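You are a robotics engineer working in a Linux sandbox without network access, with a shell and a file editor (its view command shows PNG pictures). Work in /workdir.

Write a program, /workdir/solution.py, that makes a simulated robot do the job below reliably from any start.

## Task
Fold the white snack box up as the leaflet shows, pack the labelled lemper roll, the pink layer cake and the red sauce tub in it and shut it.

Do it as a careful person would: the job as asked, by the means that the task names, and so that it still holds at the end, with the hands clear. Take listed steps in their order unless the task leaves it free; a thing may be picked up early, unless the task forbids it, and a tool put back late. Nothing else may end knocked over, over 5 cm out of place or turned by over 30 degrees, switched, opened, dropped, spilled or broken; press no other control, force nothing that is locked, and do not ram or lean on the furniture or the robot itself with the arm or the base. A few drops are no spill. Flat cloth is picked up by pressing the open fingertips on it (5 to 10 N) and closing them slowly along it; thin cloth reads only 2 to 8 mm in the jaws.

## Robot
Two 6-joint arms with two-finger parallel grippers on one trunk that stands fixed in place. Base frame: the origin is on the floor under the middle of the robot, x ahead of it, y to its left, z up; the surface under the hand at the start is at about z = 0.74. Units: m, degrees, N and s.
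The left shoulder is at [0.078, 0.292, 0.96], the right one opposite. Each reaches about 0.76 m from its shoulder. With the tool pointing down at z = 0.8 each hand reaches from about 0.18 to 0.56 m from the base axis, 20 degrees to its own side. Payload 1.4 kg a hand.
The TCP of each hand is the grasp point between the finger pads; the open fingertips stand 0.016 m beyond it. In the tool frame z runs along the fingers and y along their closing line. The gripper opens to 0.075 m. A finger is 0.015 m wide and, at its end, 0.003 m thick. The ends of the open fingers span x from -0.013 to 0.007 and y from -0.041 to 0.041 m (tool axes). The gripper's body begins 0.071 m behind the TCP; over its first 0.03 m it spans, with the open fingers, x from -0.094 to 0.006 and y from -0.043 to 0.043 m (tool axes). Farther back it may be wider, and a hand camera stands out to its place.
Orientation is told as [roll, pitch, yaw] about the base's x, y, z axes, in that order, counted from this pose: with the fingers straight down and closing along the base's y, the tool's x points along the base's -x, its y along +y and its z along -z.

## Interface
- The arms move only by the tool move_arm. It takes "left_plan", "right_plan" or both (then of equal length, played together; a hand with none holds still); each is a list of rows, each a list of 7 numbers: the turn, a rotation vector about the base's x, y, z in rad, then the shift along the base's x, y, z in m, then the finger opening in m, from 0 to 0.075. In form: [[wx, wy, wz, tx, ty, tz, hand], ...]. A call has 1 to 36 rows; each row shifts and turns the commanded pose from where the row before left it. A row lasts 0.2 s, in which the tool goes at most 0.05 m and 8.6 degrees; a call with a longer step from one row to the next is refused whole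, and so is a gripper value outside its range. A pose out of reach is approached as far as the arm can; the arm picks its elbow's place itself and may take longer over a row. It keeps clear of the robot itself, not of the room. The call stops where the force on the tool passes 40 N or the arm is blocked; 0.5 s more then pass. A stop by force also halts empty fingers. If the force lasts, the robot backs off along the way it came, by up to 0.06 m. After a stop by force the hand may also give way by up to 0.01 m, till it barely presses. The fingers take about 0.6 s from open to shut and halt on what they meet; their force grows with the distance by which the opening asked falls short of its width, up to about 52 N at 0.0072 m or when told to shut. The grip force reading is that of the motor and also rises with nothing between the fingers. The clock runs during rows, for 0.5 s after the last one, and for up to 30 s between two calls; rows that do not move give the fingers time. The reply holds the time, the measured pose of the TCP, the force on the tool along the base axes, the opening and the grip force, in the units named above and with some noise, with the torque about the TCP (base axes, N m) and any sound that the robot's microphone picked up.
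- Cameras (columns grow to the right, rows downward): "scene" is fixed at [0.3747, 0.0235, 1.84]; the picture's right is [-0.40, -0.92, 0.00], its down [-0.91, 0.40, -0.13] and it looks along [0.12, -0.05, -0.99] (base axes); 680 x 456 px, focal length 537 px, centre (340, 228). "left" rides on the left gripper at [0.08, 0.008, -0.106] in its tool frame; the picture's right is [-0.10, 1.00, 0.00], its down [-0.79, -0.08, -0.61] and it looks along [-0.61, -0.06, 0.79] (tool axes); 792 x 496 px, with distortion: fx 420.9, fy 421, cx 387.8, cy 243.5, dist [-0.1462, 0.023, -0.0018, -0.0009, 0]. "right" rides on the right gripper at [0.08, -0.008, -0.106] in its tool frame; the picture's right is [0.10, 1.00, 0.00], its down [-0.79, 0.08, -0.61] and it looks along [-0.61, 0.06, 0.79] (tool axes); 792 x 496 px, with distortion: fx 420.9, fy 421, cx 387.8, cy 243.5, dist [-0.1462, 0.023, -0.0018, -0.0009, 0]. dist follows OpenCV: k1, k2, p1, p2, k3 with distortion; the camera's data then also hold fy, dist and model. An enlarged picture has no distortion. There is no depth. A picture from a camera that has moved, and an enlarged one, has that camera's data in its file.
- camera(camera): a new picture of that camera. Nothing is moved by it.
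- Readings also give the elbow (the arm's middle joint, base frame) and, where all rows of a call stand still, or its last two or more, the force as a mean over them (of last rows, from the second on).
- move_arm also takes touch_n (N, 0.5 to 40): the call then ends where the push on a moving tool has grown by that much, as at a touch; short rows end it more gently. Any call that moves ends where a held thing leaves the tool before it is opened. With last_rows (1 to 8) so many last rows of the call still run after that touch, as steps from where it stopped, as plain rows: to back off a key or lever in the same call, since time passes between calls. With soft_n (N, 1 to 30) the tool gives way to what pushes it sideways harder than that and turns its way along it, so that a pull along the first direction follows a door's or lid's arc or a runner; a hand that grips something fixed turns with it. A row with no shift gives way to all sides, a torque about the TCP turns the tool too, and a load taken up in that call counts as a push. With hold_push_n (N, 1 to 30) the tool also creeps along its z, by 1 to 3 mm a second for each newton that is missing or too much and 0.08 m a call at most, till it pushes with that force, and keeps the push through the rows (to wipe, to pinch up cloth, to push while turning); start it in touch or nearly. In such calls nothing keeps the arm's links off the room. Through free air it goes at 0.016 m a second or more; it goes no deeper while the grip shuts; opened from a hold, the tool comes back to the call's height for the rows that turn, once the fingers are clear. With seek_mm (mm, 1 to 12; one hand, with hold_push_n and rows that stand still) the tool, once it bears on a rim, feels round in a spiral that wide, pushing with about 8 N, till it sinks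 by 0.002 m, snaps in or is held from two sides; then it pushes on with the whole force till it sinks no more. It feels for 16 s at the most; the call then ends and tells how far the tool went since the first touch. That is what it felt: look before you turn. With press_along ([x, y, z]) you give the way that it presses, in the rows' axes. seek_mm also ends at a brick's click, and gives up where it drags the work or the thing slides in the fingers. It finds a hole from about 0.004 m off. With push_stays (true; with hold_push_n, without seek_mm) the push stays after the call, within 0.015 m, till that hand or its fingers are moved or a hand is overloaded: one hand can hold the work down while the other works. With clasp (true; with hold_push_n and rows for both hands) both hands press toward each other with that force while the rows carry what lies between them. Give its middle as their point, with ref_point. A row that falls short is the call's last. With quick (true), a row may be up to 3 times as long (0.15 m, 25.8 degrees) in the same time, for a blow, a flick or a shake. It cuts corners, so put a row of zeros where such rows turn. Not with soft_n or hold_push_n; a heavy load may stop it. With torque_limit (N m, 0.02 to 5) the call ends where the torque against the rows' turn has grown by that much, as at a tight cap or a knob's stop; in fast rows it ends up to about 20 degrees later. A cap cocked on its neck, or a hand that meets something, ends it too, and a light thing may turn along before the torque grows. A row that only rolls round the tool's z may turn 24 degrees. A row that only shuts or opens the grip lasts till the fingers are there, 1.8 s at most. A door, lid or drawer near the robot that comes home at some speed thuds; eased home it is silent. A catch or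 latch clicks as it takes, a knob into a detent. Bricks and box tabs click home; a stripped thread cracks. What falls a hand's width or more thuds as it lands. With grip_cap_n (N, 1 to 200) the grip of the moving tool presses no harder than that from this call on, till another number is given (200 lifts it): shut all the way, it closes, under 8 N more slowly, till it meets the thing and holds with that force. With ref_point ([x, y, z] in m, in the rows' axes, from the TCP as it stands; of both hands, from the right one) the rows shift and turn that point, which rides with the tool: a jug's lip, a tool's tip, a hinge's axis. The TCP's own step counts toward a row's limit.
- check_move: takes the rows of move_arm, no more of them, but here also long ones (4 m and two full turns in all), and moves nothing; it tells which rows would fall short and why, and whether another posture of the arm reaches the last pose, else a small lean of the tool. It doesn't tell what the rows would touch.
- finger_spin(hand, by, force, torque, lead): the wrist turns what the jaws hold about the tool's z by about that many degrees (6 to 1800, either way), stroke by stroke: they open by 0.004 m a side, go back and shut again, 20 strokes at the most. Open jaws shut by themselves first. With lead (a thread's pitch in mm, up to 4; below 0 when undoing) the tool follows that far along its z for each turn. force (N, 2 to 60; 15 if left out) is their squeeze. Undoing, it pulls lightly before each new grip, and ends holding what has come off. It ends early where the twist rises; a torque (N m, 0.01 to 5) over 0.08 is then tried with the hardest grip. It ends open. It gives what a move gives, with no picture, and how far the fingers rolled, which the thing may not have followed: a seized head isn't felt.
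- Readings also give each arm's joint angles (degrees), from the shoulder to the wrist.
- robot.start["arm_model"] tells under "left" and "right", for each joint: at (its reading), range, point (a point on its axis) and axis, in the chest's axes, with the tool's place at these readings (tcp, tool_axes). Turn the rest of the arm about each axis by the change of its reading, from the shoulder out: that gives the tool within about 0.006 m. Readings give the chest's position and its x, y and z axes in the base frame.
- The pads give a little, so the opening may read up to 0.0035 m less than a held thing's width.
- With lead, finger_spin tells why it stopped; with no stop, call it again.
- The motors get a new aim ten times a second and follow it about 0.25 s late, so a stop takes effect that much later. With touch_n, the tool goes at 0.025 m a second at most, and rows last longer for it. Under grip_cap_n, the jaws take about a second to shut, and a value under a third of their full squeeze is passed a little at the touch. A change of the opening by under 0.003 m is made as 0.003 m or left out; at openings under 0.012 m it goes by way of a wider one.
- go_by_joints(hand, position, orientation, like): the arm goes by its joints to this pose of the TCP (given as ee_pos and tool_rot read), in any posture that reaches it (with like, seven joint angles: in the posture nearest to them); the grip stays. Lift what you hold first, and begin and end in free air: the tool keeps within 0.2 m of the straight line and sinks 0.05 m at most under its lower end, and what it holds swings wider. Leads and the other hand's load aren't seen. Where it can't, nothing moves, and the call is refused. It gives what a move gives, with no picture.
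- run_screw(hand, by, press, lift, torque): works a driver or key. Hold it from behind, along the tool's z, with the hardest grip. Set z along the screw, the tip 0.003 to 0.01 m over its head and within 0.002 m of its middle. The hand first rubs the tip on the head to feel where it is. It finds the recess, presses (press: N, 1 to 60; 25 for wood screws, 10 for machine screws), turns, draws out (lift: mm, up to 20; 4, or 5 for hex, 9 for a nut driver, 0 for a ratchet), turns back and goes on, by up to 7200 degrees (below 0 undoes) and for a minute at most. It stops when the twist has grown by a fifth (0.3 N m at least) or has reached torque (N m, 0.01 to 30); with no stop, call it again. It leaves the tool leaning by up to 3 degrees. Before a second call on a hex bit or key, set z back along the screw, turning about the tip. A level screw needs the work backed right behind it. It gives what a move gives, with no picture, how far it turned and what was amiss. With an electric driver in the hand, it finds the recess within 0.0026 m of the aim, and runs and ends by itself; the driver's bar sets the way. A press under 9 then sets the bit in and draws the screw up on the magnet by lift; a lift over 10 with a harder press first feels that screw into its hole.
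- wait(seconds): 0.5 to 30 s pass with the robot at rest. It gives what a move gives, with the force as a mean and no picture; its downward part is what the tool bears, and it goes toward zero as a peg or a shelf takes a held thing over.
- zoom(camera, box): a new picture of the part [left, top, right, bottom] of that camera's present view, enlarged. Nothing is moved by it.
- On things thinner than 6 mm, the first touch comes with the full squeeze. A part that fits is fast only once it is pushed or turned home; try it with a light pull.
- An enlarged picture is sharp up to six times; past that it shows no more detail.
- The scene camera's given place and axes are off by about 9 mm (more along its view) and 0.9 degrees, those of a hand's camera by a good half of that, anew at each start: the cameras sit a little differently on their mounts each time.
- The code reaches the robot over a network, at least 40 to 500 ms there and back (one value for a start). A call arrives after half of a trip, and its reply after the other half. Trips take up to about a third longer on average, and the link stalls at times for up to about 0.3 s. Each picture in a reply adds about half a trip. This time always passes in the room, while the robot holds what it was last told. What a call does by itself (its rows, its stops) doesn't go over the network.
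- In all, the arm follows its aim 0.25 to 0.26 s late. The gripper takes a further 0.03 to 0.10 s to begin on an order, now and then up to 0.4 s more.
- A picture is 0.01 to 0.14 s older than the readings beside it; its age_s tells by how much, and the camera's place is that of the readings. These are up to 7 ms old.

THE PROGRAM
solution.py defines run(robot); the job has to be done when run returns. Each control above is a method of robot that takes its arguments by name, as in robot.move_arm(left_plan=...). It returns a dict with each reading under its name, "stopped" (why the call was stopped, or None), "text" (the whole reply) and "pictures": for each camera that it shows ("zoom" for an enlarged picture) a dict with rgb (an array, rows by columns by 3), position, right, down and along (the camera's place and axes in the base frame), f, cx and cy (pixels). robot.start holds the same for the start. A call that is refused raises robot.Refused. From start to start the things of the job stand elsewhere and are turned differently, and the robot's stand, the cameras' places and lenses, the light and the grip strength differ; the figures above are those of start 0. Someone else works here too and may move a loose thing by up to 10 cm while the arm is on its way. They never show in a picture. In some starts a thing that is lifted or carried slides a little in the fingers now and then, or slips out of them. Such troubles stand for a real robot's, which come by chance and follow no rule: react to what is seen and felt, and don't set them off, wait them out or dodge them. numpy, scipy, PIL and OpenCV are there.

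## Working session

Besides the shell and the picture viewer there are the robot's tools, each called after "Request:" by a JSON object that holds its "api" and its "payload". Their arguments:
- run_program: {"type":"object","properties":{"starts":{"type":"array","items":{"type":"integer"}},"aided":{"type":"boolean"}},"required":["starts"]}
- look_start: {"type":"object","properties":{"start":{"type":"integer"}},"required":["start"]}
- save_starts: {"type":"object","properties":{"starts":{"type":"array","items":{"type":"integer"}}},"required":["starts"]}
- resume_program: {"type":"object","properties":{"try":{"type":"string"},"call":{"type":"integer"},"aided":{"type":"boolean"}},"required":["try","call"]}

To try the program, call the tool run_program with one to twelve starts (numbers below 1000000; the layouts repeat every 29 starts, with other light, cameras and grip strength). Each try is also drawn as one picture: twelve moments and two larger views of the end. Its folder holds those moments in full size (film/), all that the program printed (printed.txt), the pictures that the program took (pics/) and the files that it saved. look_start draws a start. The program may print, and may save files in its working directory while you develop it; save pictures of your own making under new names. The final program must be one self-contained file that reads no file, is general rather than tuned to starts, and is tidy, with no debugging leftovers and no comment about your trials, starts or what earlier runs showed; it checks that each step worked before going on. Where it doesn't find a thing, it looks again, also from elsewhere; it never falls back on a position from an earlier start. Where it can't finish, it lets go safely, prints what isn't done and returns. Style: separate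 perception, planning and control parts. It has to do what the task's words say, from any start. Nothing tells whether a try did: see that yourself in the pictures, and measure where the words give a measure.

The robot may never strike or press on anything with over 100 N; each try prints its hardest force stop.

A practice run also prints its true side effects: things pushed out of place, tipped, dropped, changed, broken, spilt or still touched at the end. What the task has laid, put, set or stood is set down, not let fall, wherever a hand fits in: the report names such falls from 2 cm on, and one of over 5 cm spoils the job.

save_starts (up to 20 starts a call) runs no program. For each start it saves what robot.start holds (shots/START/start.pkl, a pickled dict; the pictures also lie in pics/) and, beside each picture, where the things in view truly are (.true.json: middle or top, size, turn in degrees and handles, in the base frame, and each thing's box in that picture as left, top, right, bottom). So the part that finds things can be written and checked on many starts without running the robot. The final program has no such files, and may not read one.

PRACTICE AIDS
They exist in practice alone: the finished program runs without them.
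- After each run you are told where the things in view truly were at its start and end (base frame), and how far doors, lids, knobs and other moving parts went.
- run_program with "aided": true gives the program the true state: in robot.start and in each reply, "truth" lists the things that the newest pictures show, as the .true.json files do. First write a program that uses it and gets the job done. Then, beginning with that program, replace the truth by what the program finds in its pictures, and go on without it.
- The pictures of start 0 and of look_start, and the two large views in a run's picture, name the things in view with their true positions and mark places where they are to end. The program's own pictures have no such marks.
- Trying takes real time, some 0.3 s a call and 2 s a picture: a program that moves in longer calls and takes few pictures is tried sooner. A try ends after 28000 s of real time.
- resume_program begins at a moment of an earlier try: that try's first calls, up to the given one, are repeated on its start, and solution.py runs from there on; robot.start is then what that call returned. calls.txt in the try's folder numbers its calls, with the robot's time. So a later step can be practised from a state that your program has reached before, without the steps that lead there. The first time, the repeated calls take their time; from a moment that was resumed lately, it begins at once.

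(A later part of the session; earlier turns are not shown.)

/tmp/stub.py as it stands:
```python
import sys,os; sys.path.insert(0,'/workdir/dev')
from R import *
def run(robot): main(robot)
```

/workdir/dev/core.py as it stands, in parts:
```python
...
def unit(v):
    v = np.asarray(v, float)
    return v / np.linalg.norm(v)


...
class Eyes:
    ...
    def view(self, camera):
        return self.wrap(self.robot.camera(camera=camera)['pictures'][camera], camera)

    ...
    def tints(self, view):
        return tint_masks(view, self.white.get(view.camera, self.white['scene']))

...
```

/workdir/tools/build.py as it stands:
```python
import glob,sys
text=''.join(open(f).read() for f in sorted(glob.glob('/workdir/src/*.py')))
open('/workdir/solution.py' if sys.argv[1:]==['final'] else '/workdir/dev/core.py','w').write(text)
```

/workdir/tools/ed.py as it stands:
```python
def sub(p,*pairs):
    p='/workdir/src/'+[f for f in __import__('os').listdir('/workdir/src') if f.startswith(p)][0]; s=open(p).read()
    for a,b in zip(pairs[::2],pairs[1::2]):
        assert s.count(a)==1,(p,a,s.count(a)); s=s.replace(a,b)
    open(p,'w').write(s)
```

View /workdir/view/b.png

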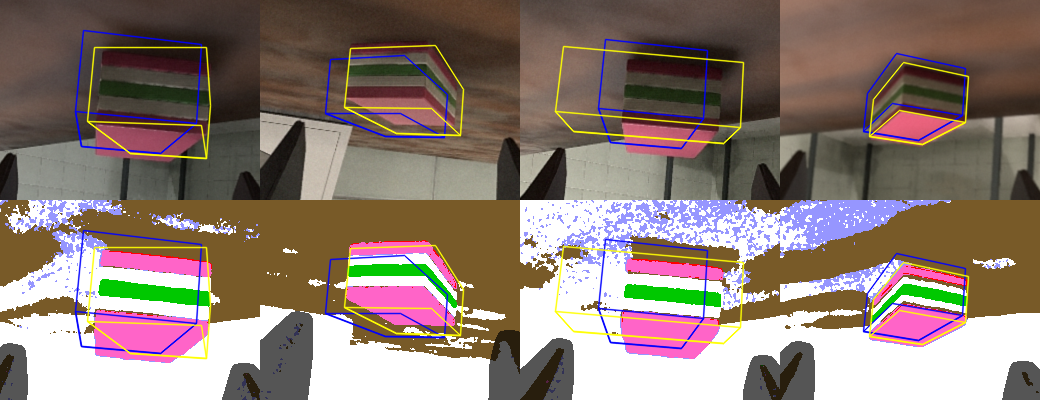

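```bash
cd /workdir; cat > /tmp/e.py <<'EOF'
import sys; sys.path.insert(0,'/workdir/tools')
from ed import sub
sub('c','''        gains = [1.0 * layers + 0.2 * pale - 0.4 * tints['wood'], 1.5 * own + 0.7 * pale * in_place - 0.5]
''','''        gains = [1.1 * layers - 0.1 - 0.25 * tints['wood'], 1.5 * own + 0.35 * pale * in_place - 0.5]
''')
sub('g','score < 0.4 or','score < 0.3 or')
EOF
python3 /tmp/e.py; rm -f view/a.png; python3 tools/spoteval.py | grep -v "tub \[\|roll \[\|cake \[[34]"; sed -n 1,30p tools/replay.py | cut -c1-220
```

```text
077_start32/047_left.png cake [76.2 -0.2  0.   0.  -1.8  0.4]
077_start32/053_left.png cake [75.6 -0.2  0.   0.  -1.8  0.3]
082_start82/056_right.png cake [ 16.6 -10.7   8.9  -0.   -2.5   0.6]
082_start82/288_right.png cake [ 39.3  -3.2 -13.    0.   -2.2   0.7]
082_start82/290_right.png cake [ 35.5  -3.  -13.3   0.   -3.2   0.7]
093_start111/052_right.png cake [ 15.1 -16.5   6.3  -0.   -6.    0.6]
093_start90/051_right.png cake [21.   9.6  5.2 -0.  -0.8  0.5]
094_start119/062_right.png cake [20.   9.6  3.   0.   0.4  0.5]
094_start140/065_right.png cake [ 19.5 -10.3   6.7   0.   -2.5   0.6]
094_start140/067_right.png cake [ 14.6 -13.8   6.8   0.   -3.7   0.6]
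lemper roll (0, 32) 5 mean [-1.4 -0.1  0.  -3.4  0.7] sd [2.5 3.4 0.  3.7 0. ] min score 0.70
lemper roll (32, 90) 139 mean [-0.   1.4 -0.  -0.2  0.8] sd [2.9 3.2 0.  1.6 0.1] min score 0.59
layer cake (0, 32) 15 mean [-1.1  4.4 -0.  -2.1  0.6] sd [9.  2.7 0.  1.9 0.1] min score 0.45
layer cake (32, 90) 127 mean [-0.6  0.4  0.  -0.3  0.7] sd [3.6 3.7 0.  1.3 0.1] min score 0.27
sauce tub (32, 90) 86 mean [ 2.5 -1.1 -0.   0.   0.9] sd [3.5 4.8 0.  0.  0. ] min score 0.76
"""first look after marks, offline"""
import sys; sys.path.insert(0,'/workdir/dev')
from L import *
import os
def picture_after(d,n):
    calls=[l.split() for l in open(d+'/calls.txt')]; shots=[int(c[0]) for c in calls if c[0].isdigit() and c[-1] in('camera','zoom')]
    files=sorted(glob.glob(d+'/pics/*.png'))[3:]; assert len(files)==len(shots),(len(files),len(shots))
    return files[shots.index(n+1)] if n+1 in shots else None
def cases(runs,marks):
    for d in sorted(sum([glob.glob('/workdir/runs/%s*'%r) for r in runs],[])):
        for k in marks:
            if os.path.exists('%s/%d.pkl'%(d,k)):
                m=pickle.load(open('%s/%d.pkl'%(d,k),'rb')); f=picture_after(d,m['n'])
                if f and 'zoom' in f: yield d[-11:],k,m,m['J'].eyes.wrap(load_pic(f),'scene')
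if __name__=='__main__':
    res={}; ims=[]
    for name,k,m,v in cases(sys.argv[1].split(','),[int(a) for a in sys.argv[2].split(',')]):
        J=m['J']; E=J.estimate; out={}
        J.eyes.box_view=lambda:v; J.find_box=lambda **k:None; fits=[]; acc=E.accept; E.accept=lambda f:(fits.append(f),acc(f))
        J.look_at_box(least=0); C=E.carton(); f=fits[0]; t=m['true']
        e=[*C.local(np.array(m['box']['centre']))[:2],wrap(m['box']['yaw']-C.yaw),C.bends['back']+C.bends['lid']-t['back']-t['lid']]
        res.setdefault(k,[]).append((name,f.score,f.weight.sum(),*e))
        if name[-2:] in sys.argv[3:]: ims.append(draw_fit(v,f,E.robot_cover(v)))
    for k,r in res.items(): print(k,' '.join('%s:%.2f/%+.0f'%(x[0][-2:],x[1],x[6]) for x in r))
    pickle.dump(res,open('/tmp/replay.pkl','wb'))
    if ims: montage(ims,'/workdir/view/a.png',3,0.6)
```

```bash
cd /workdir; cat > /tmp/e.py <<'EOF'
import sys; sys.path.insert(0,'/workdir/tools')
from ed import sub
sub('c','''        gains = [1.1 * layers - 0.1 - 0.25 * tints['wood'], 1.5 * own + 0.35 * pale * in_place - 0.5]
        own = layers if in_place else own
''','''        shine = in_place * np.interp(unit(view.place - snack.foot)[2], (0.6, 0.9), (0.35, 1.2))
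        gains = [1.1 * layers - 0.1 - 0.25 * tints['wood'], 1.5 * own + shine * pale - 0.5]
        own = layers | pale & (shine > 0.5) if in_place else own
''','''    Looked for only `in_place`, it may have its colour washed out by a highlight."""''','''    Looked for only `in_place` and from above, it may have its colour washed out by a highlight."""''')
sub('g','''        for step, tolerance in ((1, 0.03), (2, 0.012)):''','''        for step, tolerance in ((1, 0.03), (2, 0.015)):''')
EOF
python3 /tmp/e.py; python3 tools/spoteval.py | grep "mean"; cp /tmp/stub.py solution.py; python3 tools/build.py
```

```text
lemper roll (0, 32) 5 mean [-1.4 -0.1  0.  -3.4  0.7] sd [2.5 3.4 0.  3.7 0. ] min score 0.70
lemper roll (32, 90) 139 mean [-0.   1.4 -0.  -0.2  0.8] sd [2.9 3.2 0.  1.6 0.1] min score 0.59
layer cake (0, 32) 15 mean [-1.1  4.4 -0.  -2.1  0.6] sd [9.  2.7 0.  1.9 0.1] min score 0.45
layer cake (32, 90) 127 mean [-0.6  0.4  0.  -0.3  0.7] sd [3.6 3.7 0.  1.3 0.1] min score 0.56
sauce tub (32, 90) 86 mean [ 2.5 -1.1 -0.   0.   0.9] sd [3.5 4.8 0.  0.  0. ] min score 0.76
```

Request:
{"api": "run_program", "payload": {"starts": [119,140,69,73,75,0,1,2,19,21,22,25], "aided": true}}

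```text
start 119: the program ran to its end; ended at 696 s after 376 calls; force stops 1, the hardest at 40 N; side effects: sb roll broken; picture: runs/096_start119/film.png
truly, at the start (base frame, m): white snack box middle [0.321, -0.121, 0.741], turned -111.0 degrees; labelled lemper roll middle [0.46, 0.319, 0.757], turned -119.0 degrees; white snack box inside top [0.325, -0.122, 0.743], turned -111.0 degrees; pink layer cake middle [0.229, 0.192, 0.751], turned -141.0 degrees; red sauce tub middle [0.331, -0.39, 0.753], turned 122.0 degrees; white snack box right outer wall middle [0.273, -0.243, 0.741], turned to 0.0 degrees (shut 90.0, open 0.0); white snack box front wall middle [0.234, -0.087, 0.741], turned to 0.0 degrees (shut 90.0, open 0.0); white snack box right wall top middle [0.26, -0.276, 0.741], turned to 0.0 degrees (shut 90.0, open 0.0); white snack box right front ear middle [0.19, -0.201, 0.741], turned to -0.0 degrees (shut 90.0, open 0.0); white snack box back wall middle [0.409, -0.155, 0.741], turned to -0.0 degrees (shut 90.0, open 0.0); white snack box left front ear middle [0.28, 0.027, 0.741], turned to -0.0 degrees (shut 90.0, open 0.0); white snack box right back ear middle [0.363, -0.269, 0.741], turned to 0.0 degrees (shut 90.0, open 0.0); white snack box right inner wall middle [0.247, -0.309, 0.741], turned to 0.0 degrees (shut 90.0, open 0.0); white snack box left wall top middle [0.382, 0.034, 0.741], turned to 0.0 degrees (shut 90.0, open 0.0); white snack box left inner wall middle [0.395, 0.067, 0.741], turned to 0.0 degrees (shut 90.0, open 0.0); white snack box left outer wall middle [0.369, 0.001, 0.741], turned to 0.0 degrees (shut 90.0, open 0.0)
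truly, at the end (base frame, m): white snack box middle [0.443, 0.011, 0.741], turned -88.0 degrees; labelled lemper roll middle [0.443, 0.063, 0.76], turned -85.0 degrees; white snack box inside top [0.447, 0.012, 0.743], turned -88.0 degrees; pink layer cake middle [0.446, 0.013, 0.754], turned -81.0 degrees; red sauce tub middle [0.442, -0.038, 0.756], turned -175.0 degrees; white snack box left wall top middle [0.44, 0.107, 0.807], turned to 84.8 degrees (shut 90.0, open 0.0); white snack box right wall top middle [0.446, -0.084, 0.807], turned to 89.5 degrees (shut 90.0, open 0.0); white snack box right front ear middle [0.412, -0.085, 0.773], turned to 89.5 degrees (shut 90.0, open 0.0); white snack box left lid wing middle [0.501, 0.124, 0.867], turned to 1.1 degrees (shut 90.0, open 0.0); white snack box right lid wing middle [0.507, -0.098, 0.867], turned to 1.3 degrees (shut 90.0, open 0.0); white snack box left outer wall middle [0.44, 0.11, 0.774], turned to 89.6 degrees (shut 90.0, open 0.0); white snack box right outer wall middle [0.446, -0.087, 0.774], turned to 89.6 degrees (shut 90.0, open 0.0); white snack box left inner wall middle [0.441, 0.103, 0.775], turned to 94.5 degrees (shut 90.0, open 0.0); white snack box right inner wall middle [0.446, -0.08, 0.775], turned to 89.9 degrees (shut 90.0, open 0.0); white snack box left back ear middle [0.475, 0.108, 0.773], turned to 89.5 degrees (shut 90.0, open 0.0); white snack box right back ear middle [0.48, -0.083, 0.773], turned to 89.5 degrees (shut 90.0, open 0.0)
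truly, parts that move: white snack box right outer wall turns from 90 (shut) to 0 (open) degrees: 0 at the start, 0 to 90.3 on the way, 89.6 at the end; white snack box front wall turns from 90 (shut) to 0 (open) degrees: 0 at the start, -3.4 to 117.4 on the way, 89.3 at the end; white snack box right wall top turns from 90 (shut) to 0 (open) degrees: 0 at the start, 0 to 90.6 on the way, 89.5 at the end; white snack box right front ear turns from 90 (shut) to 0 (open) degrees: -0 at the start, -0 to 91.2 on the way, 89.5 at the end; white snack box back wall turns from 90 (shut) to 0 (open) degrees: -0 at the start, -0 to 138.7 on the way, 89.7 at the end; white snack box left front ear turns from 90 (shut) to 0 (open) degrees: -0 at the start, -0.2 to 91.4 on the way, 89.5 at the end; white snack box right back ear turns from 90 (shut) to 0 (open) degrees: 0 at the start, 0 to 119.3 on the way, 89.5 at the end; white snack box right inner wall turns from 90 (shut) to 0 (open) degrees: 0 at the start, 0 to 115.3 on the way, 89.9 at the end
FAILED in 14 bend the tuck flap at call 374: Setback('the right hand does not have the card') | setbacks 6 | lid=1.0? flap=65.7

start 140: the program ran to its end; ended at 739 s after 349 calls; force stops 1, the hardest at 40 N; side effects: sb cake broken; picture: runs/096_start140/film.png
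truly, at the start (base frame, m): white snack box middle [0.46, -0.228, 0.741], turned -72.0 degrees; labelled lemper roll middle [0.509, 0.155, 0.757], turned 0.0 degrees; white snack box inside top [0.464, -0.226, 0.743], turned -72.0 degrees; pink layer cake middle [0.685, 0.034, 0.751], turned -47.0 degrees; red sauce tub middle [0.491, -0.54, 0.753], turned 104.0 degrees; white snack box right front ear middle [0.41, -0.373, 0.741], turned to -0.0 degrees (shut 90.0, open 0.0); white snack box front wall middle [0.371, -0.257, 0.741], turned to 0.0 degrees (shut 90.0, open 0.0); white snack box right outer wall middle [0.501, -0.352, 0.741], turned to 0.0 degrees (shut 90.0, open 0.0); white snack box right wall top middle [0.512, -0.386, 0.741], turned to 0.0 degrees (shut 90.0, open 0.0); white snack box right inner wall middle [0.523, -0.42, 0.741], turned to 0.0 degrees (shut 90.0, open 0.0); white snack box right back ear middle [0.586, -0.316, 0.741], turned to 0.0 degrees (shut 90.0, open 0.0); white snack box left front ear middle [0.334, -0.14, 0.741], turned to -0.0 degrees (shut 90.0, open 0.0); white snack box back wall middle [0.55, -0.199, 0.741], turned to -0.0 degrees (shut 90.0, open 0.0); white snack box left outer wall middle [0.42, -0.103, 0.741], turned to 0.0 degrees (shut 90.0, open 0.0); white snack box left wall top middle [0.409, -0.069, 0.741], turned to 0.0 degrees (shut 90.0, open 0.0); white snack box left back ear middle [0.511, -0.083, 0.741], turned to 0.0 degrees (shut 90.0, open 0.0)
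truly, at the end (base frame, m): white snack box middle [0.424, 0.02, 0.741], turned -86.0 degrees; white snack box left wall top middle [0.418, 0.115, 0.807], turned to 87.8 degrees (shut 90.0, open 0.0); white snack box right wall top middle [0.431, -0.075, 0.807], turned to 87.7 degrees (shut 90.0, open 0.0); white snack box right front ear middle [0.397, -0.077, 0.773], turned to 89.5 degrees (shut 90.0, open 0.0); white snack box left outer wall middle [0.418, 0.118, 0.774], turned to 89.6 degrees (shut 90.0, open 0.0); white snack box right outer wall middle [0.431, -0.078, 0.774], turned to 89.6 degrees (shut 90.0, open 0.0); white snack box left inner wall middle [0.418, 0.111, 0.775], turned to 91.6 degrees (shut 90.0, open 0.0); white snack box left lid wing middle [0.419, 0.107, 0.78], turned to 90.2 degrees (shut 90.0, open 0.0); white snack box right inner wall middle [0.431, -0.071, 0.775], turned to 91.6 degrees (shut 90.0, open 0.0); white snack box right lid wing middle [0.431, -0.066, 0.78], turned to 91.4 degrees (shut 90.0, open 0.0); white snack box front wall middle [0.363, 0.016, 0.774], turned to 89.2 degrees (shut 90.0, open 0.0); white snack box tuck flap middle [0.366, 0.016, 0.773], turned to 88.6 degrees (shut 90.0, open 0.0)
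truly, parts that move: white snack box right front ear turns from 90 (shut) to 0 (open) degrees: -0 at the start, -0.2 to 91.5 on the way, 89.5 at the end; white snack box front wall turns from 90 (shut) to 0 (open) degrees: 0 at the start, -3.8 to 116.6 on the way, 89.2 at the end; white snack box right outer wall turns from 90 (shut) to 0 (open) degrees: 0 at the start, -2.2 to 90.4 on the way, 89.6 at the end; white snack box right wall top turns from 90 (shut) to 0 (open) degrees: 0 at the start, 0 to 92.1 on the way, 87.7 at the end; white snack box right inner wall turns from 90 (shut) to 0 (open) degrees: 0 at the start, 0 to 110.3 on the way, 91.6 at the end; white snack box right back ear turns from 90 (shut) to 0 (open) degrees: 0 at the start, -4.1 to 112 on the way, 89.5 at the end; white snack box left front ear turns from 90 (shut) to 0 (open) degrees: -0 at the start, -0 to 91.2 on the way, 89.5 at the end; white snack box back wall turns from 90 (shut) to 0 (open) degrees: -0 at the start, -0 to 139.7 on the way, 91.2 at the end
ok | setbacks 1 | lid=91.0? flap=88.6

start 69: the program ran to its end; ended at 746 s after 340 calls; force stops 1, the hardest at 40 N; side effects: none; picture: runs/096_start69/film.png
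truly, at the start (base frame, m): white snack box middle [0.472, -0.197, 0.741], turned -94.0 degrees; labelled lemper roll middle [0.706, 0.162, 0.757], turned 50.0 degrees; white snack box inside top [0.476, -0.197, 0.743], turned -94.0 degrees; pink layer cake middle [0.44, 0.25, 0.751], turned 176.0 degrees; red sauce tub middle [0.369, -0.499, 0.753], turned -14.0 degrees; white snack box right front ear middle [0.371, -0.312, 0.741], turned to -0.0 degrees (shut 90.0, open 0.0); white snack box right outer wall middle [0.462, -0.327, 0.741], turned to 0.0 degrees (shut 90.0, open 0.0); white snack box right wall top middle [0.46, -0.363, 0.741], turned to 0.0 degrees (shut 90.0, open 0.0); white snack box right inner wall middle [0.457, -0.398, 0.741], turned to 0.0 degrees (shut 90.0, open 0.0); white snack box front wall middle [0.379, -0.19, 0.741], turned to 0.0 degrees (shut 90.0, open 0.0); white snack box right back ear middle [0.555, -0.326, 0.741], turned to 0.0 degrees (shut 90.0, open 0.0); white snack box back wall middle [0.566, -0.204, 0.741], turned to -0.0 degrees (shut 90.0, open 0.0); white snack box left front ear middle [0.389, -0.068, 0.741], turned to -0.0 degrees (shut 90.0, open 0.0); white snack box left inner wall middle [0.487, 0.005, 0.741], turned to 0.0 degrees (shut 90.0, open 0.0); white snack box left wall top middle [0.485, -0.03, 0.741], turned to 0.0 degrees (shut 90.0, open 0.0); white snack box right lid wing middle [0.651, -0.322, 0.741], turned to 0.0 degrees (shut 90.0, open 0.0)
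truly, at the end (base frame, m): white snack box middle [0.443, 0.008, 0.741], turned -86.0 degrees; white snack box left wall top middle [0.437, 0.103, 0.807], turned to 88.4 degrees (shut 90.0, open 0.0); white snack box right wall top middle [0.449, -0.087, 0.807], turned to 87.7 degrees (shut 90.0, open 0.0); white snack box left front ear middle [0.402, 0.101, 0.773], turned to 89.5 degrees (shut 90.0, open 0.0); white snack box left outer wall middle [0.437, 0.106, 0.774], turned to 89.6 degrees (shut 90.0, open 0.0); white snack box right outer wall middle [0.449, -0.09, 0.774], turned to 89.6 degrees (shut 90.0, open 0.0); white snack box left inner wall middle [0.437, 0.099, 0.775], turned to 91.0 degrees (shut 90.0, open 0.0); white snack box right inner wall middle [0.449, -0.083, 0.775], turned to 91.7 degrees (shut 90.0, open 0.0); white snack box left lid wing middle [0.438, 0.094, 0.78], turned to 91.0 degrees (shut 90.0, open 0.0); white snack box right lid wing middle [0.449, -0.078, 0.78], turned to 91.9 degrees (shut 90.0, open 0.0); white snack box front wall middle [0.381, 0.004, 0.774], turned to 89.2 degrees (shut 90.0, open 0.0); white snack box tuck flap middle [0.384, 0.004, 0.773], turned to 88.6 degrees (shut 90.0, open 0.0)
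truly, parts that move: white snack box right front ear turns from 90 (shut) to 0 (open) degrees: -0 at the start, -0 to 91.6 on the way, 89.5 at the end; white snack box right outer wall turns from 90 (shut) to 0 (open) degrees: 0 at the start, 0 to 90.3 on the way, 89.6 at the end; white snack box right wall top turns from 90 (shut) to 0 (open) degrees: 0 at the start, -0.1 to 90 on the way, 87.7 at the end; white snack box right inner wall turns from 90 (shut) to 0 (open) degrees: 0 at the start, 0 to 115.4 on the way, 91.7 at the end; white snack box front wall turns from 90 (shut) to 0 (open) degrees: 0 at the start, -4.8 to 116.7 on the way, 89.2 at the end; white snack box right back ear turns from 90 (shut) to 0 (open) degrees: 0 at the start, 0 to 118.9 on the way, 89.5 at the end; white snack box back wall turns from 90 (shut) to 0 (open) degrees: -0 at the start, -0 to 138.9 on the way, 91.1 at the end; white snack box left front ear turns from 90 (shut) to 0 (open) degrees: -0 at the start, -0 to 91.5 on the way, 89.5 at the end
ok | setbacks 1 | lid=91.1? flap=88.6

start 73: the program ran to its end; ended at 810 s after 326 calls; force stops 0; side effects: none; picture: runs/096_start73/film.png
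truly, at the start (base frame, m): white snack box middle [0.445, -0.114, 0.741], turned -71.0 degrees; labelled lemper roll middle [0.416, 0.283, 0.757], turned 18.0 degrees; white snack box inside top [0.449, -0.113, 0.743], turned -71.0 degrees; pink layer cake middle [0.549, 0.203, 0.751], turned 162.0 degrees; red sauce tub middle [0.404, -0.402, 0.753], turned 171.0 degrees; white snack box front wall middle [0.356, -0.144, 0.741], turned to 0.0 degrees (shut 90.0, open 0.0); white snack box left inner wall middle [0.38, 0.077, 0.741], turned to 0.0 degrees (shut 90.0, open 0.0); white snack box right front ear middle [0.397, -0.26, 0.741], turned to -0.0 degrees (shut 90.0, open 0.0); white snack box left wall top middle [0.391, 0.044, 0.741], turned to 0.0 degrees (shut 90.0, open 0.0); white snack box left outer wall middle [0.403, 0.01, 0.741], turned to 0.0 degrees (shut 90.0, open 0.0); white snack box left front ear middle [0.318, -0.028, 0.741], turned to -0.0 degrees (shut 90.0, open 0.0); white snack box right outer wall middle [0.487, -0.238, 0.741], turned to 0.0 degrees (shut 90.0, open 0.0); white snack box right wall top middle [0.499, -0.272, 0.741], turned to 0.0 degrees (shut 90.0, open 0.0); white snack box left back ear middle [0.493, 0.032, 0.741], turned to 0.0 degrees (shut 90.0, open 0.0); white snack box right inner wall middle [0.51, -0.306, 0.741], turned to 0.0 degrees (shut 90.0, open 0.0); white snack box back wall middle [0.534, -0.084, 0.741], turned to -0.0 degrees (shut 90.0, open 0.0)
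truly, at the end (base frame, m): white snack box middle [0.421, 0.011, 0.741], turned -87.0 degrees; white snack box left wall top middle [0.416, 0.106, 0.807], turned to 88.6 degrees (shut 90.0, open 0.0); white snack box left front ear middle [0.382, 0.105, 0.773], turned to 89.5 degrees (shut 90.0, open 0.0); white snack box right wall top middle [0.426, -0.084, 0.807], turned to 88.3 degrees (shut 90.0, open 0.0); white snack box right front ear middle [0.391, -0.085, 0.773], turned to 89.5 degrees (shut 90.0, open 0.0); white snack box left outer wall middle [0.416, 0.11, 0.774], turned to 89.6 degrees (shut 90.0, open 0.0); white snack box right outer wall middle [0.426, -0.087, 0.774], turned to 89.6 degrees (shut 90.0, open 0.0); white snack box left inner wall middle [0.416, 0.103, 0.775], turned to 90.8 degrees (shut 90.0, open 0.0); white snack box left lid wing middle [0.417, 0.097, 0.78], turned to 94.1 degrees (shut 90.0, open 0.0); white snack box right inner wall middle [0.426, -0.08, 0.775], turned to 91.0 degrees (shut 90.0, open 0.0); white snack box right lid wing middle [0.426, -0.074, 0.78], turned to 93.8 degrees (shut 90.0, open 0.0); white snack box front wall middle [0.359, 0.008, 0.774], turned to 89.2 degrees (shut 90.0, open 0.0); white snack box tuck flap middle [0.362, 0.008, 0.773], turned to 88.6 degrees (shut 90.0, open 0.0); white snack box lid middle [0.421, 0.011, 0.804], turned to 91.0 degrees (shut 90.0, open 0.0)
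truly, parts that move: white snack box front wall turns from 90 (shut) to 0 (open) degrees: 0 at the start, -4.6 to 117.2 on the way, 89.2 at the end; white snack box left inner wall turns from 90 (shut) to 0 (open) degrees: 0 at the start, -0.1 to 111.1 on the way, 90.8 at the end; white snack box right front ear turns from 90 (shut) to 0 (open) degrees: -0 at the start, -0.4 to 91.3 on the way, 89.5 at the end; white snack box left wall top turns from 90 (shut) to 0 (open) degrees: 0 at the start, 0 to 90.7 on the way, 88.6 at the end; white snack box left outer wall turns from 90 (shut) to 0 (open) degrees: 0 at the start, 0 to 90.4 on the way, 89.6 at the end; white snack box left front ear turns from 90 (shut) to 0 (open) degrees: -0 at the start, -0 to 91.5 on the way, 89.5 at the end; white snack box right outer wall turns from 90 (shut) to 0 (open) degrees: 0 at the start, -1.7 to 90.3 on the way, 89.6 at the end; white snack box right wall top turns from 90 (shut) to 0 (open) degrees: 0 at the start, 0 to 91 on the way, 88.3 at the end
ok | setbacks 0 | lid=91.0 flap=88.6

start 75: the program ran to its end; ended at 752 s after 366 calls; force stops 0; side effects: none; picture: runs/096_start75/film.png
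truly, at the start (base frame, m): white snack box middle [0.577, -0.238, 0.741], turned 130.0 degrees; labelled lemper roll middle [0.681, 0.054, 0.757], turned 83.0 degrees; white snack box inside top [0.574, -0.24, 0.743], turned 130.0 degrees; pink layer cake middle [0.43, 0.071, 0.751], turned -123.0 degrees; red sauce tub middle [0.403, -0.547, 0.753], turned -168.0 degrees; white snack box right lid wing middle [0.362, -0.273, 0.741], turned to 0.0 degrees (shut 90.0, open 0.0); white snack box lid middle [0.434, -0.358, 0.741], turned to -0.0 degrees (shut 90.0, open 0.0); white snack box tuck flap middle [0.366, -0.415, 0.741], turned to -0.0 degrees (shut 90.0, open 0.0); white snack box right back ear middle [0.427, -0.203, 0.741], turned to 0.0 degrees (shut 90.0, open 0.0); white snack box back wall middle [0.505, -0.298, 0.741], turned to -0.0 degrees (shut 90.0, open 0.0); white snack box left lid wing middle [0.505, -0.443, 0.741], turned to 0.0 degrees (shut 90.0, open 0.0); white snack box right outer wall middle [0.493, -0.137, 0.741], turned to 0.0 degrees (shut 90.0, open 0.0); white snack box left back ear middle [0.585, -0.391, 0.741], turned to 0.0 degrees (shut 90.0, open 0.0); white snack box right wall top middle [0.47, -0.11, 0.741], turned to 0.0 degrees (shut 90.0, open 0.0); white snack box right inner wall middle [0.447, -0.083, 0.741], turned to 0.0 degrees (shut 90.0, open 0.0); white snack box left outer wall middle [0.661, -0.338, 0.741], turned to 0.0 degrees (shut 90.0, open 0.0)
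truly, at the end (base frame, m): white snack box middle [0.44, 0.001, 0.741], turned -91.0 degrees; labelled lemper roll middle [0.446, 0.053, 0.76], turned 91.0 degrees; white snack box inside top [0.444, 0.001, 0.743], turned -91.0 degrees; pink layer cake middle [0.443, 0.004, 0.754], turned -83.0 degrees; red sauce tub middle [0.438, -0.049, 0.756], turned -152.0 degrees; white snack box left wall top middle [0.441, 0.096, 0.807], turned to 84.9 degrees (shut 90.0, open 0.0); white snack box left lid wing middle [0.503, 0.111, 0.867], turned to 1.0 degrees (shut 90.0, open 0.0); white snack box left outer wall middle [0.441, 0.099, 0.774], turned to 89.6 degrees (shut 90.0, open 0.0); white snack box right wall top middle [0.439, -0.094, 0.807], turned to 89.4 degrees (shut 90.0, open 0.0); white snack box left inner wall middle [0.441, 0.092, 0.775], turned to 94.4 degrees (shut 90.0, open 0.0); white snack box right lid wing middle [0.5, -0.111, 0.867], turned to 1.3 degrees (shut 90.0, open 0.0); white snack box right outer wall middle [0.439, -0.098, 0.774], turned to 89.6 degrees (shut 90.0, open 0.0); white snack box left back ear middle [0.476, 0.095, 0.773], turned to 89.5 degrees (shut 90.0, open 0.0); white snack box right inner wall middle [0.439, -0.091, 0.775], turned to 90.0 degrees (shut 90.0, open 0.0); white snack box right back ear middle [0.473, -0.095, 0.773], turned to 89.5 degrees (shut 90.0, open 0.0); white snack box front wall middle [0.378, 0.002, 0.774], turned to 89.3 degrees (shut 90.0, open 0.0)
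truly, parts that move: white snack box right lid wing turns from 90 (shut) to 0 (open) degrees: 0 at the start, 0 to 1.5 on the way, 1.3 at the end; white snack box lid turns from 90 (shut) to 0 (open) degrees: -0 at the start, -2 to 14.9 on the way, 0.6 at the end; white snack box tuck flap turns from 90 (shut) to 0 (open) degrees: -0 at the start, -0 to 114.4 on the way, 63.5 at the end; white snack box right back ear turns from 90 (shut) to 0 (open) degrees: 0 at the start, -1.4 to 120 on the way, 89.5 at the end; white snack box back wall turns from 90 (shut) to 0 (open) degrees: -0 at the start, -0 to 139.3 on the way, 89.5 at the end; white snack box left lid wing turns from 90 (shut) to 0 (open) degrees: 0 at the start, 0 to 1.1 on the way, 1 at the end; white snack box right outer wall turns from 90 (shut) to 0 (open) degrees: 0 at the start, 0 to 90.3 on the way, 89.6 at the end; white snack box left back ear turns from 90 (shut) to 0 (open) degrees: 0 at the start, -4.1 to 108.3 on the way, 89.5 at the end
FAILED in 14 bend the tuck flap at call 364: Setback('the right hand does not have the card') | setbacks 5 | lid=0.6? flap=63.5

start 0: the program ran to its end; ended at 664 s after 300 calls; force stops 1, the hardest at 40 N; side effects: sb cake broken; picture: runs/096_start0/film.png
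truly, at the start (base frame, m): white snack box middle [0.48, 0.057, 0.741], turned 171.0 degrees; labelled lemper roll middle [0.337, 0.284, 0.757], turned -145.0 degrees; white snack box inside top [0.48, 0.053, 0.743], turned 171.0 degrees; pink layer cake middle [0.568, 0.293, 0.751], turned -108.0 degrees; red sauce tub middle [0.408, -0.314, 0.753], turned 42.0 degrees; white snack box right lid wing middle [0.342, -0.111, 0.741], turned to 0.0 degrees (shut 90.0, open 0.0); white snack box right back ear middle [0.345, -0.016, 0.741], turned to 0.0 degrees (shut 90.0, open 0.0); white snack box lid middle [0.452, -0.128, 0.741], turned to -0.0 degrees (shut 90.0, open 0.0); white snack box back wall middle [0.466, -0.036, 0.741], turned to -0.0 degrees (shut 90.0, open 0.0); white snack box right outer wall middle [0.351, 0.077, 0.741], turned to -0.0 degrees (shut 90.0, open 0.0); white snack box tuck flap middle [0.438, -0.215, 0.741], turned to -0.0 degrees (shut 90.0, open 0.0); white snack box right wall top middle [0.316, 0.082, 0.741], turned to 0.0 degrees (shut 90.0, open 0.0); white snack box right inner wall middle [0.281, 0.087, 0.741], turned to 0.0 degrees (shut 90.0, open 0.0); white snack box right front ear middle [0.374, 0.167, 0.741], turned to -0.0 degrees (shut 90.0, open 0.0); white snack box left lid wing middle [0.562, -0.145, 0.741], turned to 0.0 degrees (shut 90.0, open 0.0); white snack box left back ear middle [0.587, -0.054, 0.741], turned to 0.0 degrees (shut 90.0, open 0.0)
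truly, at the end (base frame, m): white snack box middle [0.421, 0.0, 0.741], turned -87.0 degrees; white snack box left wall top middle [0.417, 0.095, 0.807], turned to 86.6 degrees (shut 90.0, open 0.0); white snack box left front ear middle [0.383, 0.093, 0.773], turned to 89.5 degrees (shut 90.0, open 0.0); white snack box left outer wall middle [0.417, 0.098, 0.774], turned to 89.6 degrees (shut 90.0, open 0.0); white snack box right front ear middle [0.391, -0.097, 0.773], turned to 89.5 degrees (shut 90.0, open 0.0); white snack box right wall top middle [0.426, -0.095, 0.807], turned to 87.6 degrees (shut 90.0, open 0.0); white snack box left inner wall middle [0.417, 0.091, 0.775], turned to 92.8 degrees (shut 90.0, open 0.0); white snack box left lid wing middle [0.418, 0.086, 0.78], turned to 92.0 degrees (shut 90.0, open 0.0); white snack box right outer wall middle [0.426, -0.099, 0.774], turned to 89.6 degrees (shut 90.0, open 0.0); white snack box right inner wall middle [0.425, -0.092, 0.775], turned to 91.8 degrees (shut 90.0, open 0.0); white snack box right lid wing middle [0.426, -0.086, 0.78], turned to 93.3 degrees (shut 90.0, open 0.0); white snack box front wall middle [0.359, -0.003, 0.774], turned to 89.2 degrees (shut 90.0, open 0.0); white snack box tuck flap middle [0.362, -0.003, 0.773], turned to 88.6 degrees (shut 90.0, open 0.0); white snack box lid middle [0.422, 0.0, 0.804], turned to 91.0 degrees (shut 90.0, open 0.0)
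truly, parts that move: white snack box right lid wing turns from 90 (shut) to 0 (open) degrees: 0 at the start, 0 to 172 on the way, 93.3 at the end; white snack box right back ear turns from 90 (shut) to 0 (open) degrees: 0 at the start, -0.8 to 115.5 on the way, 89.6 at the end; white snack box lid turns from 90 (shut) to 0 (open) degrees: -0 at the start, -3.9 to 91.1 on the way, 91 at the end; white snack box back wall turns from 90 (shut) to 0 (open) degrees: -0 at the start, -0 to 138.9 on the way, 91.2 at the end; white snack box right outer wall turns from 90 (shut) to 0 (open) degrees: -0 at the start, -0 to 90.4 on the way, 89.6 at the end; white snack box tuck flap turns from 90 (shut) to 0 (open) degrees: -0 at the start, -0 to 133.9 on the way, 88.6 at the end; white snack box right wall top turns from 90 (shut) to 0 (open) degrees: 0 at the start, 0 to 90.1 on the way, 87.6 at the end; white snack box right inner wall turns from 90 (shut) to 0 (open) degrees: 0 at the start, 0 to 117.6 on the way, 91.8 at the end
ok | setbacks 0 | lid=91.0 flap=88.6

start 1: the program ran to its end; ended at 753 s after 354 calls; force stops 2, the hardest at 40 N; side effects: none; picture: runs/096_start1/film.png
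truly, at the start (base frame, m): white snack box middle [0.511, -0.169, 0.741], turned -15.0 degrees; labelled lemper roll middle [0.362, 0.315, 0.757], turned 37.0 degrees; white snack box inside top [0.512, -0.165, 0.743], turned -15.0 degrees; pink layer cake middle [0.5, 0.241, 0.751], turned 10.0 degrees; red sauce tub middle [0.418, -0.35, 0.753], turned 137.0 degrees; white snack box left front ear middle [0.369, -0.227, 0.741], turned to -0.0 degrees (shut 90.0, open 0.0); white snack box left wall top middle [0.35, -0.126, 0.741], turned to 0.0 degrees (shut 90.0, open 0.0); white snack box left inner wall middle [0.316, -0.117, 0.741], turned to 0.0 degrees (shut 90.0, open 0.0); white snack box left outer wall middle [0.384, -0.135, 0.741], turned to 0.0 degrees (shut 90.0, open 0.0); white snack box front wall middle [0.487, -0.26, 0.741], turned to 0.0 degrees (shut 90.0, open 0.0); white snack box left back ear middle [0.417, -0.048, 0.741], turned to 0.0 degrees (shut 90.0, open 0.0); white snack box left lid wing middle [0.452, 0.04, 0.741], turned to 0.0 degrees (shut 90.0, open 0.0); white snack box back wall middle [0.535, -0.078, 0.741], turned to -0.0 degrees (shut 90.0, open 0.0); white snack box right front ear middle [0.605, -0.29, 0.741], turned to -0.0 degrees (shut 90.0, open 0.0); white snack box right outer wall middle [0.637, -0.203, 0.741], turned to 0.0 degrees (shut 90.0, open 0.0); white snack box lid middle [0.559, 0.011, 0.741], turned to -0.0 degrees (shut 90.0, open 0.0)
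truly, at the end (base frame, m): white snack box middle [0.419, 0.0, 0.741], turned -91.0 degrees; labelled lemper roll middle [0.42, 0.048, 0.76], turned 93.0 degrees; white snack box inside top [0.423, 0.0, 0.743], turned -91.0 degrees; pink layer cake middle [0.424, 0.002, 0.754], turned 98.0 degrees; red sauce tub middle [0.417, -0.049, 0.756], turned 31.0 degrees; white snack box left wall top middle [0.42, 0.095, 0.807], turned to 84.3 degrees (shut 90.0, open 0.0); white snack box left lid wing middle [0.481, 0.11, 0.867], turned to 1.3 degrees (shut 90.0, open 0.0); white snack box left outer wall middle [0.42, 0.098, 0.774], turned to 89.6 degrees (shut 90.0, open 0.0); white snack box right wall top middle [0.418, -0.095, 0.807], turned to 89.4 degrees (shut 90.0, open 0.0); white snack box right lid wing middle [0.478, -0.112, 0.867], turned to 1.3 degrees (shut 90.0, open 0.0); white snack box right front ear middle [0.384, -0.095, 0.773], turned to 89.5 degrees (shut 90.0, open 0.0); white snack box left inner wall middle [0.42, 0.091, 0.775], turned to 95.0 degrees (shut 90.0, open 0.0); white snack box right outer wall middle [0.418, -0.099, 0.774], turned to 89.6 degrees (shut 90.0, open 0.0); white snack box left back ear middle [0.454, 0.094, 0.773], turned to 89.5 degrees (shut 90.0, open 0.0); white snack box right inner wall middle [0.418, -0.092, 0.775], turned to 89.9 degrees (shut 90.0, open 0.0); white snack box tuck flap middle [0.452, -0.001, 0.938], turned to 65.1 degrees (shut 90.0, open 0.0)
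truly, parts that move: white snack box left front ear turns from 90 (shut) to 0 (open) degrees: -0 at the start, -0 to 91.2 on the way, 89.5 at the end; white snack box left wall top turns from 90 (shut) to 0 (open) degrees: 0 at the start, -0.1 to 90.4 on the way, 84.3 at the end; white snack box left inner wall turns from 90 (shut) to 0 (open) degrees: 0 at the start, -0.1 to 111 on the way, 95 at the end; white snack box left outer wall turns from 90 (shut) to 0 (open) degrees: 0 at the start, 0 to 90.4 on the way, 89.6 at the end; white snack box front wall turns from 90 (shut) to 0 (open) degrees: 0 at the start, -4.3 to 117.1 on the way, 89.4 at the end; white snack box left back ear turns from 90 (shut) to 0 (open) degrees: 0 at the start, -1.3 to 118.5 on the way, 89.5 at the end; white snack box left lid wing turns from 90 (shut) to 0 (open) degrees: 0 at the start, 0 to 1.5 on the way, 1.3 at the end; white snack box back wall turns from 90 (shut) to 0 (open) degrees: -0 at the start, -0 to 138.8 on the way, 89.8 at the end
FAILED in 14 bend the tuck flap at call 352: Setback('the right hand does not have the card') | setbacks 5 | lid=1.0? flap=65.1

start 2: the program ran to its end; ended at 680 s after 330 calls; force stops 1, the hardest at 40 N; side effects: none; picture: runs/096_start2/film.png
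truly, at the start (base frame, m): white snack box middle [0.414, -0.182, 0.741], turned -107.0 degrees; labelled lemper roll middle [0.627, 0.177, 0.757], turned -125.0 degrees; white snack box inside top [0.417, -0.183, 0.743], turned -107.0 degrees; pink layer cake middle [0.351, 0.27, 0.751], turned 28.0 degrees; red sauce tub middle [0.54, -0.434, 0.753], turned -152.0 degrees; white snack box right front ear middle [0.29, -0.273, 0.741], turned to -0.0 degrees (shut 90.0, open 0.0); white snack box front wall middle [0.324, -0.155, 0.741], turned to 0.0 degrees (shut 90.0, open 0.0); white snack box right outer wall middle [0.376, -0.308, 0.741], turned to 0.0 degrees (shut 90.0, open 0.0); white snack box right wall top middle [0.366, -0.342, 0.741], turned to 0.0 degrees (shut 90.0, open 0.0); white snack box right inner wall middle [0.356, -0.376, 0.741], turned to 0.0 degrees (shut 90.0, open 0.0); white snack box left front ear middle [0.36, -0.038, 0.741], turned to -0.0 degrees (shut 90.0, open 0.0); white snack box right back ear middle [0.467, -0.326, 0.741], turned to 0.0 degrees (shut 90.0, open 0.0); white snack box back wall middle [0.504, -0.209, 0.741], turned to -0.0 degrees (shut 90.0, open 0.0); white snack box left outer wall middle [0.451, -0.057, 0.741], turned to 0.0 degrees (shut 90.0, open 0.0); white snack box left wall top middle [0.461, -0.022, 0.741], turned to 0.0 degrees (shut 90.0, open 0.0); white snack box left inner wall middle [0.471, 0.012, 0.741], turned to 0.0 degrees (shut 90.0, open 0.0)
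truly, at the end (base frame, m): white snack box middle [0.441, 0.001, 0.741], turned -90.0 degrees; labelled lemper roll middle [0.443, 0.05, 0.76], turned -87.0 degrees; white snack box inside top [0.445, 0.001, 0.743], turned -90.0 degrees; pink layer cake middle [0.443, 0.001, 0.754], turned 97.0 degrees; red sauce tub middle [0.444, -0.048, 0.756], turned -154.0 degrees; white snack box left wall top middle [0.441, 0.096, 0.807], turned to 85.3 degrees (shut 90.0, open 0.0); white snack box left lid wing middle [0.502, 0.112, 0.867], turned to 1.2 degrees (shut 90.0, open 0.0); white snack box right wall top middle [0.441, -0.094, 0.807], turned to 89.9 degrees (shut 90.0, open 0.0); white snack box right front ear middle [0.407, -0.094, 0.773], turned to 89.5 degrees (shut 90.0, open 0.0); white snack box right lid wing middle [0.502, -0.11, 0.867], turned to 1.3 degrees (shut 90.0, open 0.0); white snack box left outer wall middle [0.441, 0.099, 0.774], turned to 89.6 degrees (shut 90.0, open 0.0); white snack box right outer wall middle [0.441, -0.098, 0.774], turned to 89.6 degrees (shut 90.0, open 0.0); white snack box left inner wall middle [0.441, 0.092, 0.775], turned to 94.0 degrees (shut 90.0, open 0.0); white snack box right inner wall middle [0.441, -0.091, 0.775], turned to 89.5 degrees (shut 90.0, open 0.0); white snack box left back ear middle [0.476, 0.096, 0.773], turned to 89.5 degrees (shut 90.0, open 0.0); white snack box front wall middle [0.38, 0.001, 0.774], turned to 89.4 degrees (shut 90.0, open 0.0)
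truly, parts that move: white snack box right front ear turns from 90 (shut) to 0 (open) degrees: -0 at the start, -0 to 93.4 on the way, 89.5 at the end; white snack box front wall turns from 90 (shut) to 0 (open) degrees: 0 at the start, -3.7 to 116.9 on the way, 89.4 at the end; white snack box right outer wall turns from 90 (shut) to 0 (open) degrees: 0 at the start, 0 to 90.4 on the way, 89.6 at the end; white snack box right wall top turns from 90 (shut) to 0 (open) degrees: 0 at the start, 0 to 91 on the way, 89.9 at the end; white snack box right inner wall turns from 90 (shut) to 0 (open) degrees: 0 at the start, 0 to 110.9 on the way, 89.5 at the end; white snack box left front ear turns from 90 (shut) to 0 (open) degrees: -0 at the start, -0.1 to 91.3 on the way, 89.5 at the end; white snack box right back ear turns from 90 (shut) to 0 (open) degrees: 0 at the start, -0.6 to 117.8 on the way, 89.5 at the end; white snack box back wall turns from 90 (shut) to 0 (open) degrees: -0 at the start, -0 to 138.8 on the way, 89.5 at the end
FAILED in 14 bend the tuck flap at call 328: Setback('the right hand does not have the card') | setbacks 5 | lid=1.0? flap=65.7

start 19: the program ran to its end; ended at 709 s after 329 calls; force stops 0; side effects: none; picture: runs/096_start19/film.png
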